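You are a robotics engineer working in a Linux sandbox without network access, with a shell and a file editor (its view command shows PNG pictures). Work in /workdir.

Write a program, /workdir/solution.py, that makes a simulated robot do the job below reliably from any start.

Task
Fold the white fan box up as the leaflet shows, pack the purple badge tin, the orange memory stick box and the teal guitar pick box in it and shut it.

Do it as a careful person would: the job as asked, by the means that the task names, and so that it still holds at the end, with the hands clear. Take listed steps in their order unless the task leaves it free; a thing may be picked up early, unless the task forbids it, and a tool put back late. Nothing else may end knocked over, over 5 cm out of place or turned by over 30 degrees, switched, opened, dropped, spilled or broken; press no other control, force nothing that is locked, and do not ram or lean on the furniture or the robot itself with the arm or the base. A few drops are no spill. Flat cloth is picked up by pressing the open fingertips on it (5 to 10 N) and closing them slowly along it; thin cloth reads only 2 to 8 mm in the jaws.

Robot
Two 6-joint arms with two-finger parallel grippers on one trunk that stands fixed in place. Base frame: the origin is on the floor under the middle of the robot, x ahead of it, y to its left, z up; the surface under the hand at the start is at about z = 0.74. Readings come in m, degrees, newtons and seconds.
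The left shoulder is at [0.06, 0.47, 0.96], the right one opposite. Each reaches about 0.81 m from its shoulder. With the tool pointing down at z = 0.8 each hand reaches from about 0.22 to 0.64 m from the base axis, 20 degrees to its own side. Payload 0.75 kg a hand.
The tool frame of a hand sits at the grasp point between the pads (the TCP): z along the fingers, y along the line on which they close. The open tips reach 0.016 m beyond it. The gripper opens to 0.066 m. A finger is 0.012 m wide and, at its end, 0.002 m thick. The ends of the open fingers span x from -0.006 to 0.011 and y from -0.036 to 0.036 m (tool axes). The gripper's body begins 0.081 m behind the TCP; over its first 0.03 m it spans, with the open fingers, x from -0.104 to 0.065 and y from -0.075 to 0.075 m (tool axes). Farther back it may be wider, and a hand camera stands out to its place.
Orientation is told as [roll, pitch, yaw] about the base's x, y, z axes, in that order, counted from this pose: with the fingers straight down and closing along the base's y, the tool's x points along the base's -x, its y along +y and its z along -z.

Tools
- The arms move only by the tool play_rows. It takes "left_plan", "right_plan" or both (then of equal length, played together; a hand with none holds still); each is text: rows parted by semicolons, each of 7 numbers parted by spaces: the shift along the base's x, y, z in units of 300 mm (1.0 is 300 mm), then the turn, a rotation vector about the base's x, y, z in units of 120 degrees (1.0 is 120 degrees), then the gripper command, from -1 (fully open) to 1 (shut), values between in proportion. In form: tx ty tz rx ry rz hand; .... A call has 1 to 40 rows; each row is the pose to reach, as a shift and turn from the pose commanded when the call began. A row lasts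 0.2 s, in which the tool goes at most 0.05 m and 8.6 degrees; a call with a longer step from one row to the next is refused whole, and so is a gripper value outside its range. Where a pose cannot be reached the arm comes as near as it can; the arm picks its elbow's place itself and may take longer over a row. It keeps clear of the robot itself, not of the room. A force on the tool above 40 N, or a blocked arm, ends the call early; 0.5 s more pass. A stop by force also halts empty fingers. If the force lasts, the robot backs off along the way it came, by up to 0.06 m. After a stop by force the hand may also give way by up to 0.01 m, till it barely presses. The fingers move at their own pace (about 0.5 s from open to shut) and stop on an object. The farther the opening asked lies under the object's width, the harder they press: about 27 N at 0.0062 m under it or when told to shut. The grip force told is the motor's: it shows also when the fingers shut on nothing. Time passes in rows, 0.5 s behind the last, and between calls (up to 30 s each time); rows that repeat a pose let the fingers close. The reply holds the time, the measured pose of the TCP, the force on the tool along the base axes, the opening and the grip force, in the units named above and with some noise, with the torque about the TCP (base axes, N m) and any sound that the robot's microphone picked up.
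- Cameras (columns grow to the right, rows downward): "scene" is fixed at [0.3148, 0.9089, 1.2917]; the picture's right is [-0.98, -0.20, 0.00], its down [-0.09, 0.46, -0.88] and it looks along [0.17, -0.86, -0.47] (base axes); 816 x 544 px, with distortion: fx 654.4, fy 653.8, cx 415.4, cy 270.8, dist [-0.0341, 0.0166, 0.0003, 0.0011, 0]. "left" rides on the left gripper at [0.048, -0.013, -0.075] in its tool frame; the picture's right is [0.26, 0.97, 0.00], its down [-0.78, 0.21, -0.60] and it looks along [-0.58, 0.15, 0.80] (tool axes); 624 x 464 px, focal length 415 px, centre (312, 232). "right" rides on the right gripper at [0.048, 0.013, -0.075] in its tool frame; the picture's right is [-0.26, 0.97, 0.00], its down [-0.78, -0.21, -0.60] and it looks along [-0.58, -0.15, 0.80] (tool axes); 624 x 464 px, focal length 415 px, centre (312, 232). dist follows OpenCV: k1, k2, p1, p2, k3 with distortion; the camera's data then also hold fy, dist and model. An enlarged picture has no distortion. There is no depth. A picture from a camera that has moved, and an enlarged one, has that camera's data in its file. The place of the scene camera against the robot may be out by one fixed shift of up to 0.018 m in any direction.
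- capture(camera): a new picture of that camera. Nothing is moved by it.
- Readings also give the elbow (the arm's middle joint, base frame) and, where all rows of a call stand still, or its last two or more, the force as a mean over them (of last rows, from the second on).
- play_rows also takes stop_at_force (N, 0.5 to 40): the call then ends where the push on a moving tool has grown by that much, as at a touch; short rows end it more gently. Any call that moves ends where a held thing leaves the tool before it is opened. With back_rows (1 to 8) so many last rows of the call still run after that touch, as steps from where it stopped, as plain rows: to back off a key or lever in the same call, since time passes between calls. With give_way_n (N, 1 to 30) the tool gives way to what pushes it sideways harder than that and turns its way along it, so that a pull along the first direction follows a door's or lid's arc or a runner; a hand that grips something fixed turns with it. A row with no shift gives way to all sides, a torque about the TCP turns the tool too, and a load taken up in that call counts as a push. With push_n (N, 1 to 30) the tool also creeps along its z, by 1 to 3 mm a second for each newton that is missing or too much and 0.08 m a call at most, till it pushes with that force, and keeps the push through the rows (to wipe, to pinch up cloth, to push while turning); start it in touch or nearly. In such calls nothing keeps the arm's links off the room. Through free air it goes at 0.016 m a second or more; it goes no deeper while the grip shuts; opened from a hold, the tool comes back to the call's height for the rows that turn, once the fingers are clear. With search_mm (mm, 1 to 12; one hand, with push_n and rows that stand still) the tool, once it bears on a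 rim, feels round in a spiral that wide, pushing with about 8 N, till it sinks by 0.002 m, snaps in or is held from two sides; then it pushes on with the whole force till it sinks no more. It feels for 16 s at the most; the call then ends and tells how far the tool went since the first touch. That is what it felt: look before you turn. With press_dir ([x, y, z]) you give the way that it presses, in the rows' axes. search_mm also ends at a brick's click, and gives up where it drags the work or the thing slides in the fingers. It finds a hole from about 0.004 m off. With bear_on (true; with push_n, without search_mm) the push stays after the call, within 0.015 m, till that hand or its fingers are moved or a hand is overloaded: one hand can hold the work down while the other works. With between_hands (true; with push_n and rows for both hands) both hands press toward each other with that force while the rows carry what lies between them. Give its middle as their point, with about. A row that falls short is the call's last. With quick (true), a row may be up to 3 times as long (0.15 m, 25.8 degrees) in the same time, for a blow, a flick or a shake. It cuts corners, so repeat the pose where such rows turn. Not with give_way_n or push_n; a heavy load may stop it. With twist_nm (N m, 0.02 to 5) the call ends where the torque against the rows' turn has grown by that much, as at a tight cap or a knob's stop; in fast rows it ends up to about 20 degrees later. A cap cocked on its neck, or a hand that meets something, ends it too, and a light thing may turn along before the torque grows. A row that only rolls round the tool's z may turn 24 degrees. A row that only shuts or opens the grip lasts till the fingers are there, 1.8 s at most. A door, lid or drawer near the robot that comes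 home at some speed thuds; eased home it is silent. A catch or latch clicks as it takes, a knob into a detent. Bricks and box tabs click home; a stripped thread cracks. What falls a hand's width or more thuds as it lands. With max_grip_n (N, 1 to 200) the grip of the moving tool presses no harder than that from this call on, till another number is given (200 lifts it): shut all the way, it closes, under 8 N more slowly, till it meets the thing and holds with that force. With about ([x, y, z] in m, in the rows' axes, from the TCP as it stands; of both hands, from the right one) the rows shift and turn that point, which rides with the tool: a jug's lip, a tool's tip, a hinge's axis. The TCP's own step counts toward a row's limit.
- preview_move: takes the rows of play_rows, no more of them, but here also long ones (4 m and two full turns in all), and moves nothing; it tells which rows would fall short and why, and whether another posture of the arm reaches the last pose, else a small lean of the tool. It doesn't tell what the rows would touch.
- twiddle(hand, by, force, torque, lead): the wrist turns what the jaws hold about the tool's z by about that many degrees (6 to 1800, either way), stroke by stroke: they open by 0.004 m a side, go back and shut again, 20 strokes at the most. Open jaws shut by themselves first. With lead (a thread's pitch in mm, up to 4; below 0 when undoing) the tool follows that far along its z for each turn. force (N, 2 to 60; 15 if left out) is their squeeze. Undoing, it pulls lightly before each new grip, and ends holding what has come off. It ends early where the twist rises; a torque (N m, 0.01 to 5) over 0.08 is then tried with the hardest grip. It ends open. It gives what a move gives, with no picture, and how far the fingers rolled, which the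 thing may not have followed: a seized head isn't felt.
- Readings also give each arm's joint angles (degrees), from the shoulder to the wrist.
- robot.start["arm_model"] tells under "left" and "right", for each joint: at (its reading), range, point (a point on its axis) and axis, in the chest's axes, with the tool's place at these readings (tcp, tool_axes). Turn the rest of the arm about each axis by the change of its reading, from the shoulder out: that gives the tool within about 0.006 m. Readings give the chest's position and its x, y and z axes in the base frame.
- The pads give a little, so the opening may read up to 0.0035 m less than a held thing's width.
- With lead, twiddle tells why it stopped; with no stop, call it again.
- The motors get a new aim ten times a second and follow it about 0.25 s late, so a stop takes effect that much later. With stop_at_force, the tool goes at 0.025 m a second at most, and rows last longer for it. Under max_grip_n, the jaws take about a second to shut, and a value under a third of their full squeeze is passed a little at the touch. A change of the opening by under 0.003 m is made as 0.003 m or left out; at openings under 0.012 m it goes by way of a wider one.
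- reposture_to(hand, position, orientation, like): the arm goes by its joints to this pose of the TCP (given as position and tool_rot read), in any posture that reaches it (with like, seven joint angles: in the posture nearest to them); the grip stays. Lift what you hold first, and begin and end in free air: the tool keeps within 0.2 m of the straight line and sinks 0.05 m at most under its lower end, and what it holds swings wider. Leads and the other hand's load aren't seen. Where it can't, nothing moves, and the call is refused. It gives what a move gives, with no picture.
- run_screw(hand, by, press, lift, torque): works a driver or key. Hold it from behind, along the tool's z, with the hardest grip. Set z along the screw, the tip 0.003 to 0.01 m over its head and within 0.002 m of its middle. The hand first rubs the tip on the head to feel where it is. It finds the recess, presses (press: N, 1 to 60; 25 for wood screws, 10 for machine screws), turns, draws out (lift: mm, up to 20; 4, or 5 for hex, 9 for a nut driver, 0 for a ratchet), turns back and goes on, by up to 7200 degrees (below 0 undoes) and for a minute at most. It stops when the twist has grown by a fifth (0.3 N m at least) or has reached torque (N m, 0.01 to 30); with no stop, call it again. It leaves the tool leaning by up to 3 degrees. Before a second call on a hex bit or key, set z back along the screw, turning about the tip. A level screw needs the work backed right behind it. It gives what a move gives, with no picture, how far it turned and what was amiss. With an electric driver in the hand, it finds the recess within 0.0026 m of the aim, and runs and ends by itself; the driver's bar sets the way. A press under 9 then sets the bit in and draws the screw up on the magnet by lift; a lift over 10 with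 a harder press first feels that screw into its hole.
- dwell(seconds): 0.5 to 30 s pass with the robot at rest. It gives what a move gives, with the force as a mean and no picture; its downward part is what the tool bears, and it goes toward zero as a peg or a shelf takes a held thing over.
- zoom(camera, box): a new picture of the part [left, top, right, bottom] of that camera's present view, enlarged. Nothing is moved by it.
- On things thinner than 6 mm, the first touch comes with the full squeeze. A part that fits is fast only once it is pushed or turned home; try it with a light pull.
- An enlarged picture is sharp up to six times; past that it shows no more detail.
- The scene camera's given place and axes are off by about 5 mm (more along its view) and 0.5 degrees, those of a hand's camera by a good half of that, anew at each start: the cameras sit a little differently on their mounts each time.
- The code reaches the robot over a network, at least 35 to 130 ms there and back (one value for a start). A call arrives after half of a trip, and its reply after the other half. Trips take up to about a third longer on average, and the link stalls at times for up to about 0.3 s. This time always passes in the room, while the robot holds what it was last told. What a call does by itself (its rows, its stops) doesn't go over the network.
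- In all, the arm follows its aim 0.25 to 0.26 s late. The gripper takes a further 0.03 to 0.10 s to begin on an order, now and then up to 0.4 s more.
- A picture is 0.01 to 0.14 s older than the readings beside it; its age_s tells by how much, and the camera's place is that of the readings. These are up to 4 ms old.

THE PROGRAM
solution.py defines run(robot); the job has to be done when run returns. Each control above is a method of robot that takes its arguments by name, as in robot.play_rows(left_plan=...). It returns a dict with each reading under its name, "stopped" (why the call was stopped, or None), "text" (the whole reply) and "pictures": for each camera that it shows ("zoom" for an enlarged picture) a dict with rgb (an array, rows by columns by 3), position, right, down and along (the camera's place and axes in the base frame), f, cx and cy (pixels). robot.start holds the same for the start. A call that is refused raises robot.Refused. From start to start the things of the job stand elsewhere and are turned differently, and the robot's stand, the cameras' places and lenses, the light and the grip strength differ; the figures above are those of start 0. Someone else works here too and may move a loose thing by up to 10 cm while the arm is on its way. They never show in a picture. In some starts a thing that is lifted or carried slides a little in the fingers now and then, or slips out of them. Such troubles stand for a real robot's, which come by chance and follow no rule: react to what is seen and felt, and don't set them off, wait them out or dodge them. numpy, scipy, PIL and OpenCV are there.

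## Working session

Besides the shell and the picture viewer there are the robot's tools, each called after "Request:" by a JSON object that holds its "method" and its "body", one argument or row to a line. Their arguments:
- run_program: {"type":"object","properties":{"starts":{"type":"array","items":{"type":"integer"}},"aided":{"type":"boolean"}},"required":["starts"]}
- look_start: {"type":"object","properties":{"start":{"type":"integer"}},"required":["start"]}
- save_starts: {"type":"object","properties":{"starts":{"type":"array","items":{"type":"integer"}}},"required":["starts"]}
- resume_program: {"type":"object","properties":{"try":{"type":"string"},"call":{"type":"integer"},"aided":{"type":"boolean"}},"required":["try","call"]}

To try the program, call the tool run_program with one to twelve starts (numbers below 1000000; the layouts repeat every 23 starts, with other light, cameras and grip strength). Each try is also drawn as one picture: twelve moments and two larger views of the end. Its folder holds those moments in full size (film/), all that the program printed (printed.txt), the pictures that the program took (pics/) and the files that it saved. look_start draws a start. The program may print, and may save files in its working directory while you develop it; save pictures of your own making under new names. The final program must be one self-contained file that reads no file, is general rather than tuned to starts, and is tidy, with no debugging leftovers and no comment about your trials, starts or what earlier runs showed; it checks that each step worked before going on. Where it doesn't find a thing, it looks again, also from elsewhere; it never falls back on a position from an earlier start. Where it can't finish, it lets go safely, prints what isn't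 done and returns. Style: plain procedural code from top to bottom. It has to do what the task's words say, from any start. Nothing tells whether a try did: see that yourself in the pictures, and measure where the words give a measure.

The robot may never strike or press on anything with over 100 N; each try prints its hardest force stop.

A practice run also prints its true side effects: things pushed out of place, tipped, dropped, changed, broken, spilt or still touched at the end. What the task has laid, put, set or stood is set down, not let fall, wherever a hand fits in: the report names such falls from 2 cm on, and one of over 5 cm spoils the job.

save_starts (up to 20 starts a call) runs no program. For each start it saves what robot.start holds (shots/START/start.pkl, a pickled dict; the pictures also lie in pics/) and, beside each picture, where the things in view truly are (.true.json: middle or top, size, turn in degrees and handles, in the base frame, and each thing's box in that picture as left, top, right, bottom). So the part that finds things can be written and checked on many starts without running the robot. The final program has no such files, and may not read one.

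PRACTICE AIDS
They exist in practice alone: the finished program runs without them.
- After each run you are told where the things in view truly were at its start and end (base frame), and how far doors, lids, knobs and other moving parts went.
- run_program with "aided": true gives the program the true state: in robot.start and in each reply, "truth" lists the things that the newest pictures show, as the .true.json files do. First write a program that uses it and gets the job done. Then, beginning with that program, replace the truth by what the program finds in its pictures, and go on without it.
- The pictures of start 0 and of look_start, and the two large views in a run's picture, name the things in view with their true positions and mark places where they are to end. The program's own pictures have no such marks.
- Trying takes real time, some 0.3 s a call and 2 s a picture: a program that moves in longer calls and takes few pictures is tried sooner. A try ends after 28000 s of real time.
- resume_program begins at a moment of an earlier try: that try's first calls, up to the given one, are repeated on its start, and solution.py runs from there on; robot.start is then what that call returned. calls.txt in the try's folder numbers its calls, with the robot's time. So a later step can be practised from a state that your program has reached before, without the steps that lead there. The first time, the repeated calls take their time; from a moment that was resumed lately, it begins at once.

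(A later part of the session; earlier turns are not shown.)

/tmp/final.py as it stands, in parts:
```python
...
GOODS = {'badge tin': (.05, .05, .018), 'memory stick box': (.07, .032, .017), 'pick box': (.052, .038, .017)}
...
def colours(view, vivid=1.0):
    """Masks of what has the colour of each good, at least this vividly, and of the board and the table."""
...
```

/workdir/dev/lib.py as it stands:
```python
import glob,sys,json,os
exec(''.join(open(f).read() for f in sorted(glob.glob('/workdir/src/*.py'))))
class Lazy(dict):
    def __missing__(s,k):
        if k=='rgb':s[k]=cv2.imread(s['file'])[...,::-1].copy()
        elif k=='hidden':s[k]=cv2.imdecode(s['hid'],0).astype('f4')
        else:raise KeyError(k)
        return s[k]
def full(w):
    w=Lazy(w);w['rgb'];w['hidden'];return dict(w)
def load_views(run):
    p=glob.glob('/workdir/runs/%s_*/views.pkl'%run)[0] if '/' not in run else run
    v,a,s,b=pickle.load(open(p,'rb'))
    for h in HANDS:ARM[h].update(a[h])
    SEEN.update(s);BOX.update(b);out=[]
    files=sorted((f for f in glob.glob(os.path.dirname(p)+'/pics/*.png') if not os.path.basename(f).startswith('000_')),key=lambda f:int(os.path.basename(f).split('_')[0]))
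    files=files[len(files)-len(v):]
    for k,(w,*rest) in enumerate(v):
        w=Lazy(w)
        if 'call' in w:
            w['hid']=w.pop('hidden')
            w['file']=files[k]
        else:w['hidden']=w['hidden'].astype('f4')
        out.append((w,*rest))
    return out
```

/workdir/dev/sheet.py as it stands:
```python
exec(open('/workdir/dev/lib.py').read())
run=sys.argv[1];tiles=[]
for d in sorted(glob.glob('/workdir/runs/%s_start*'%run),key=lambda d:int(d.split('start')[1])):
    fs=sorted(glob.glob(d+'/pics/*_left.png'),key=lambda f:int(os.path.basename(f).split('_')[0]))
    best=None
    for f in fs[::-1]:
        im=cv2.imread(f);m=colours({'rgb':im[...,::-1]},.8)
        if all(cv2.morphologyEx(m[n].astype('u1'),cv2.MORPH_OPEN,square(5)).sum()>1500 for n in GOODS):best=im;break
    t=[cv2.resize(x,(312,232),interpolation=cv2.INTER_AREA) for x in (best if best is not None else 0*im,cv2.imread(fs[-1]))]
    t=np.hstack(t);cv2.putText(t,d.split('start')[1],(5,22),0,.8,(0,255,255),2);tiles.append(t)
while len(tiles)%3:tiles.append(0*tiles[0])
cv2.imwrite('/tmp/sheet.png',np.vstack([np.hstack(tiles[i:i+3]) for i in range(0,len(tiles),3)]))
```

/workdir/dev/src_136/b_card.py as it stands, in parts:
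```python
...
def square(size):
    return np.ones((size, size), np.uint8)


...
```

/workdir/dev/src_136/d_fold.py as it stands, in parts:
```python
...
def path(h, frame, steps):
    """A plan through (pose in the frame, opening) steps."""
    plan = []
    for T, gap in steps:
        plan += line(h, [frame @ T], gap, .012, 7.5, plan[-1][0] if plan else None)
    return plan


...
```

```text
start 259: the program ran to its end; ended at 1288 s after 729 calls; force stops 0; side effects: none; picture: runs/138_start259/film.png
truly, at the start (base frame, m): white fan box middle [0.448, 0.164, 0.741], turned -35.0 degrees; purple badge tin middle [0.392, -0.211, 0.758], turned -60.0 degrees; white fan box inside top [0.449, 0.166, 0.743], turned -35.0 degrees; orange memory stick box middle [0.472, -0.206, 0.757], turned -79.0 degrees; teal guitar pick box middle [0.542, -0.168, 0.757], turned -63.0 degrees; white fan box left front ear middle [0.304, 0.149, 0.741], turned to -0.0 degrees (shut 90.0, open 0.0); white fan box front wall middle [0.395, 0.089, 0.741], turned to -0.0 degrees (shut 90.0, open 0.0); white fan box wall top middle [0.381, 0.068, 0.741], turned to -0.0 degrees (shut 90.0, open 0.0); white fan box inner wall middle [0.366, 0.047, 0.741], turned to 0.0 degrees (shut 90.0, open 0.0); white fan box left side middle [0.358, 0.227, 0.741], turned to 0.0 degrees (shut 90.0, open 0.0); brown goods board middle [0.469, -0.197, 0.744], turned -72.0 degrees; white fan box right front ear middle [0.484, 0.025, 0.741], turned to -0.0 degrees (shut 90.0, open 0.0); white fan box left back ear middle [0.41, 0.301, 0.741], turned to 0.0 degrees (shut 90.0, open 0.0); white fan box back wall middle [0.5, 0.24, 0.741], turned to -0.0 degrees (shut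 90.0, open 0.0); white fan box right side middle [0.537, 0.102, 0.741], turned to 0.0 degrees (shut 90.0, open 0.0); white fan box right back ear middle [0.589, 0.177, 0.741], turned to 0.0 degrees (shut 90.0, open 0.0)
truly, at the end (base frame, m): white fan box middle [0.382, 0.19, 0.741], turned -17.0 degrees; white fan box inside top [0.382, 0.192, 0.743], turned -17.0 degrees; white fan box left lid wing middle [0.306, 0.218, 0.769], turned to 94.1 degrees (shut 90.0, open 0.0); white fan box left side middle [0.299, 0.216, 0.764], turned to 89.2 degrees (shut 90.0, open 0.0); white fan box lid middle [0.384, 0.197, 0.786], turned to 93.2 degrees (shut 90.0, open 0.0); white fan box back wall middle [0.403, 0.257, 0.764], turned to 87.3 degrees (shut 90.0, open 0.0); white fan box wall top middle [0.362, 0.127, 0.787], turned to 88.6 degrees (shut 90.0, open 0.0); white fan box left front ear middle [0.307, 0.144, 0.764], turned to 89.6 degrees (shut 90.0, open 0.0); white fan box lid flap middle [0.365, 0.134, 0.767], turned to 84.9 degrees (shut 90.0, open 0.0); white fan box inner wall middle [0.363, 0.13, 0.765], turned to 91.8 degrees (shut 90.0, open 0.0); white fan box front wall middle [0.361, 0.124, 0.764], turned to 89.4 degrees (shut 90.0, open 0.0); white fan box right lid wing middle [0.462, 0.17, 0.769], turned to 89.1 degrees (shut 90.0, open 0.0); white fan box right side middle [0.465, 0.164, 0.764], turned to 89.2 degrees (shut 90.0, open 0.0)
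truly, parts that move: white fan box left front ear turns from 90 (shut) to 0 (open) degrees: -0 at the start, -29.5 to 157.9 on the way, 89.6 at the end; white fan box front wall turns from 90 (shut) to 0 (open) degrees: -0 at the start, -0.1 to 91 on the way, 89.4 at the end; white fan box wall top turns from 90 (shut) to 0 (open) degrees: -0 at the start, -0 to 89.5 on the way, 88.6 at the end; white fan box inner wall turns from 90 (shut) to 0 (open) degrees: 0 at the start, 0 to 118.9 on the way, 91.8 at the end; white fan box left side turns from 90 (shut) to 0 (open) degrees: 0 at the start, 0 to 149.8 on the way, 89.2 at the end; white fan box right front ear turns from 90 (shut) to 0 (open) degrees: -0 at the start, -30.5 to 160.5 on the way, 89.6 at the end; white fan box left back ear turns from 90 (shut) to 0 (open) degrees: 0 at the start, -29.7 to 156.4 on the way, 89.3 at the end; white fan box back wall turns from 90 (shut) to 0 (open) degrees: -0 at the start, -1 to 90.6 on the way, 87.3 at the end
The box is folded, packed and shut.
```

```bash
cd /workdir; cmp solution.py dev/final_137.py && echo same; python3 dev/sheet.py 138; wc -l solution.py
```

```text
same
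2158 solution.py
```

View /tmp/sheet.png

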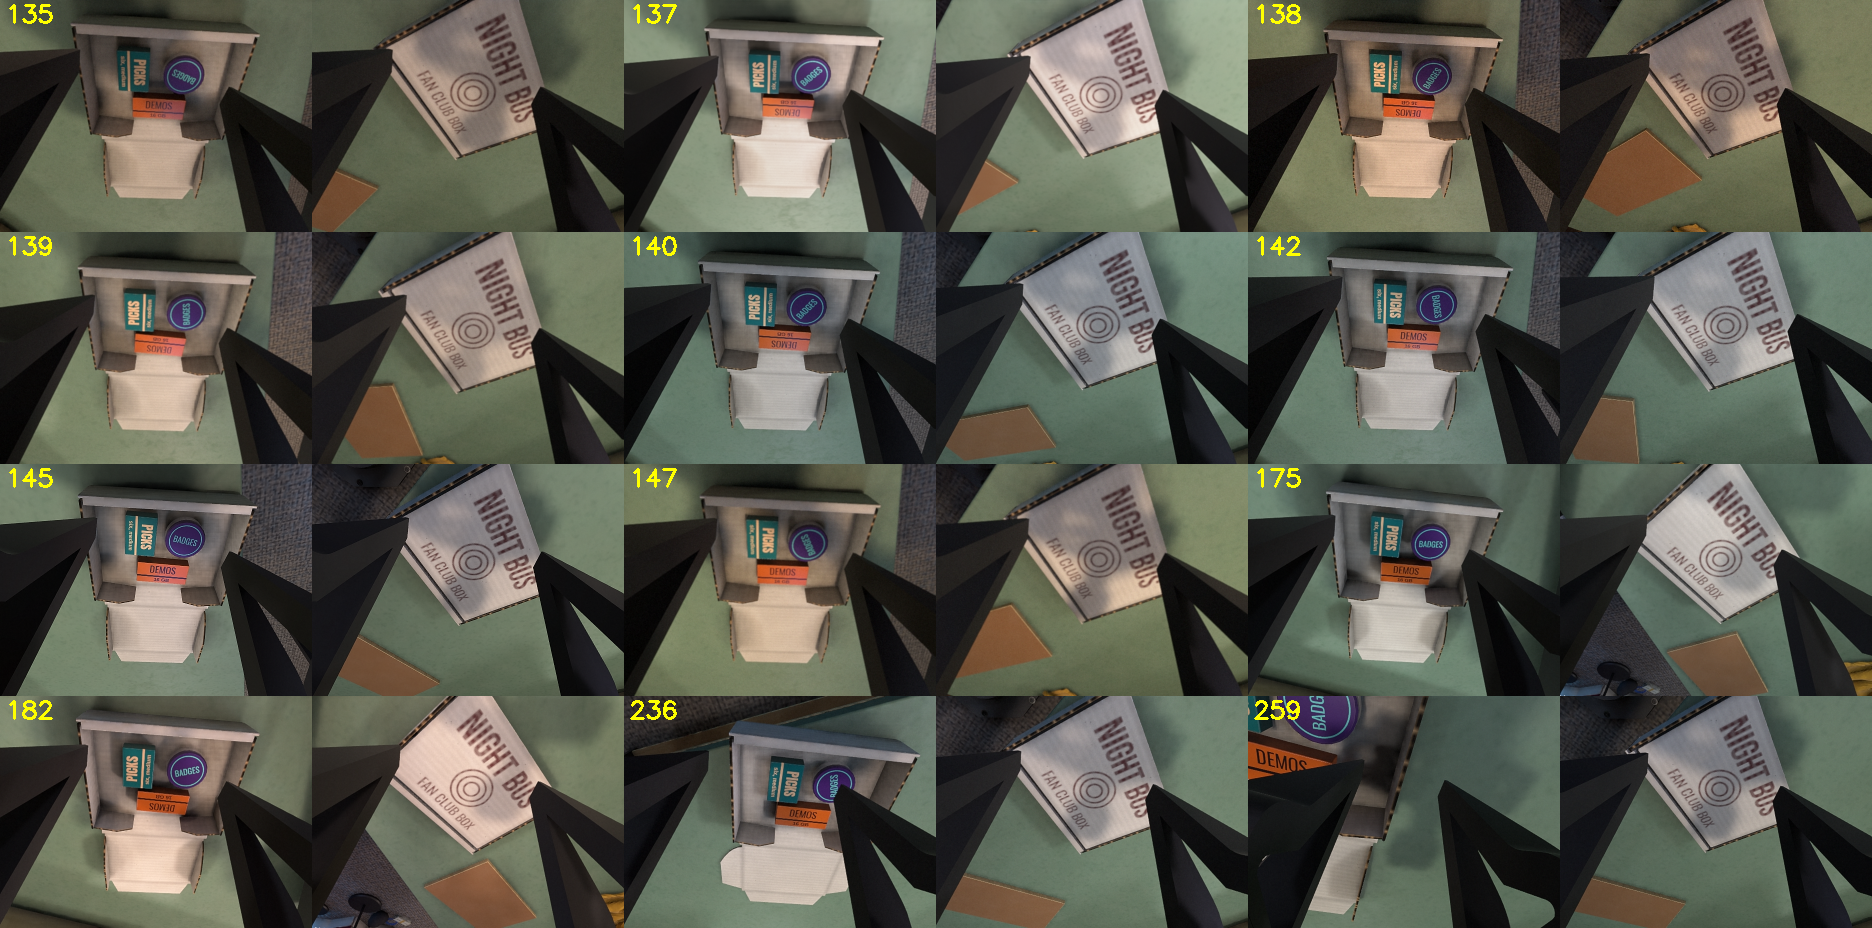

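```bash
cd /workdir; cat dev/sheet.py; ls -d */*138* 2>/dev/null | head -20; ls
```

```text
exec(open('/workdir/dev/lib.py').read())
run=sys.argv[1];tiles=[]
for d in sorted(glob.glob('/workdir/runs/%s_start*'%run),key=lambda d:int(d.split('start')[1])):
    fs=sorted(glob.glob(d+'/pics/*_left.png'),key=lambda f:int(os.path.basename(f).split('_')[0]))
    best=None
    for f in fs[::-1]:
        im=cv2.imread(f);m=colours({'rgb':im[...,::-1]},.8)
        if all(cv2.morphologyEx(m[n].astype('u1'),cv2.MORPH_OPEN,square(5)).sum()>1500 for n in GOODS):best=im;break
    t=[cv2.resize(x,(312,232),interpolation=cv2.INTER_AREA) for x in (best if best is not None else 0*im,cv2.imread(fs[-1]))]
    t=np.hstack(t);cv2.putText(t,d.split('start')[1],(5,22),0,.8,(0,255,255),2);tiles.append(t)
while len(tiles)%3:tiles.append(0*tiles[0])
cv2.imwrite('/tmp/sheet.png',np.vstack([np.hstack(tiles[i:i+3]) for i in range(0,len(tiles),3)]))
runs/138_start135
runs/138_start137
runs/138_start138
runs/138_start139
runs/138_start140
runs/138_start142
runs/138_start145
runs/138_start147
runs/138_start175
runs/138_start182
runs/138_start236
runs/138_start259
dev
pics
runs
shots
solution.py
src
start0
```

```bash
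cd /workdir; cat > /tmp/s259.py <<'E'
exec(open('/workdir/dev/lib.py').read())
d='/workdir/runs/138_start259'
fs=sorted(glob.glob(d+'/pics/*_left.png'),key=lambda f:int(os.path.basename(f).split('_')[0]))
t=[]
for f in fs[::-1]:
    im=cv2.imread(f);m=colours({'rgb':im[...,::-1]},.8)
    if all(cv2.morphologyEx(m[n].astype('u1'),cv2.MORPH_OPEN,square(5)).sum()>800 for n in GOODS):
        cv2.putText(im,os.path.basename(f),(5,22),0,.8,(0,255,255),2);t.append(im)
    if len(t)==3:break
cv2.imwrite('/tmp/s259.png',np.hstack(t))
E
python3 /tmp/s259.py; tail -5 runs/138_start259/printed.txt
```

```text
The box is folded, packed and shut.
```

View /tmp/s259.png

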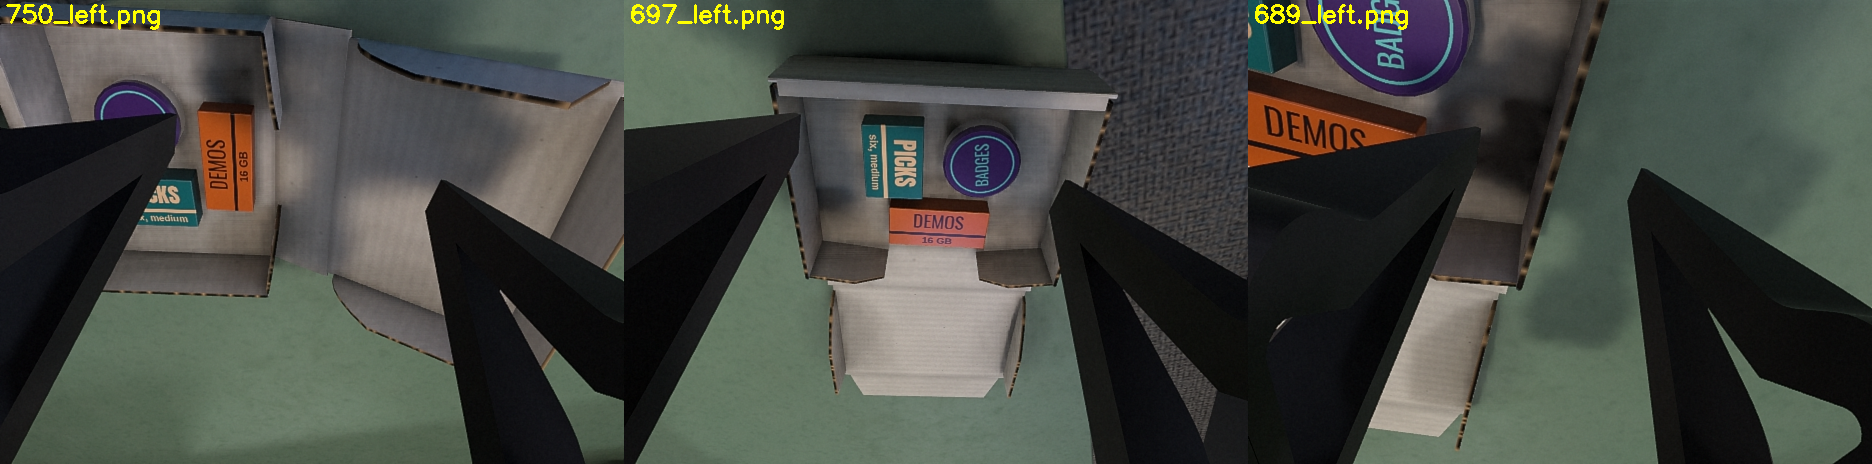

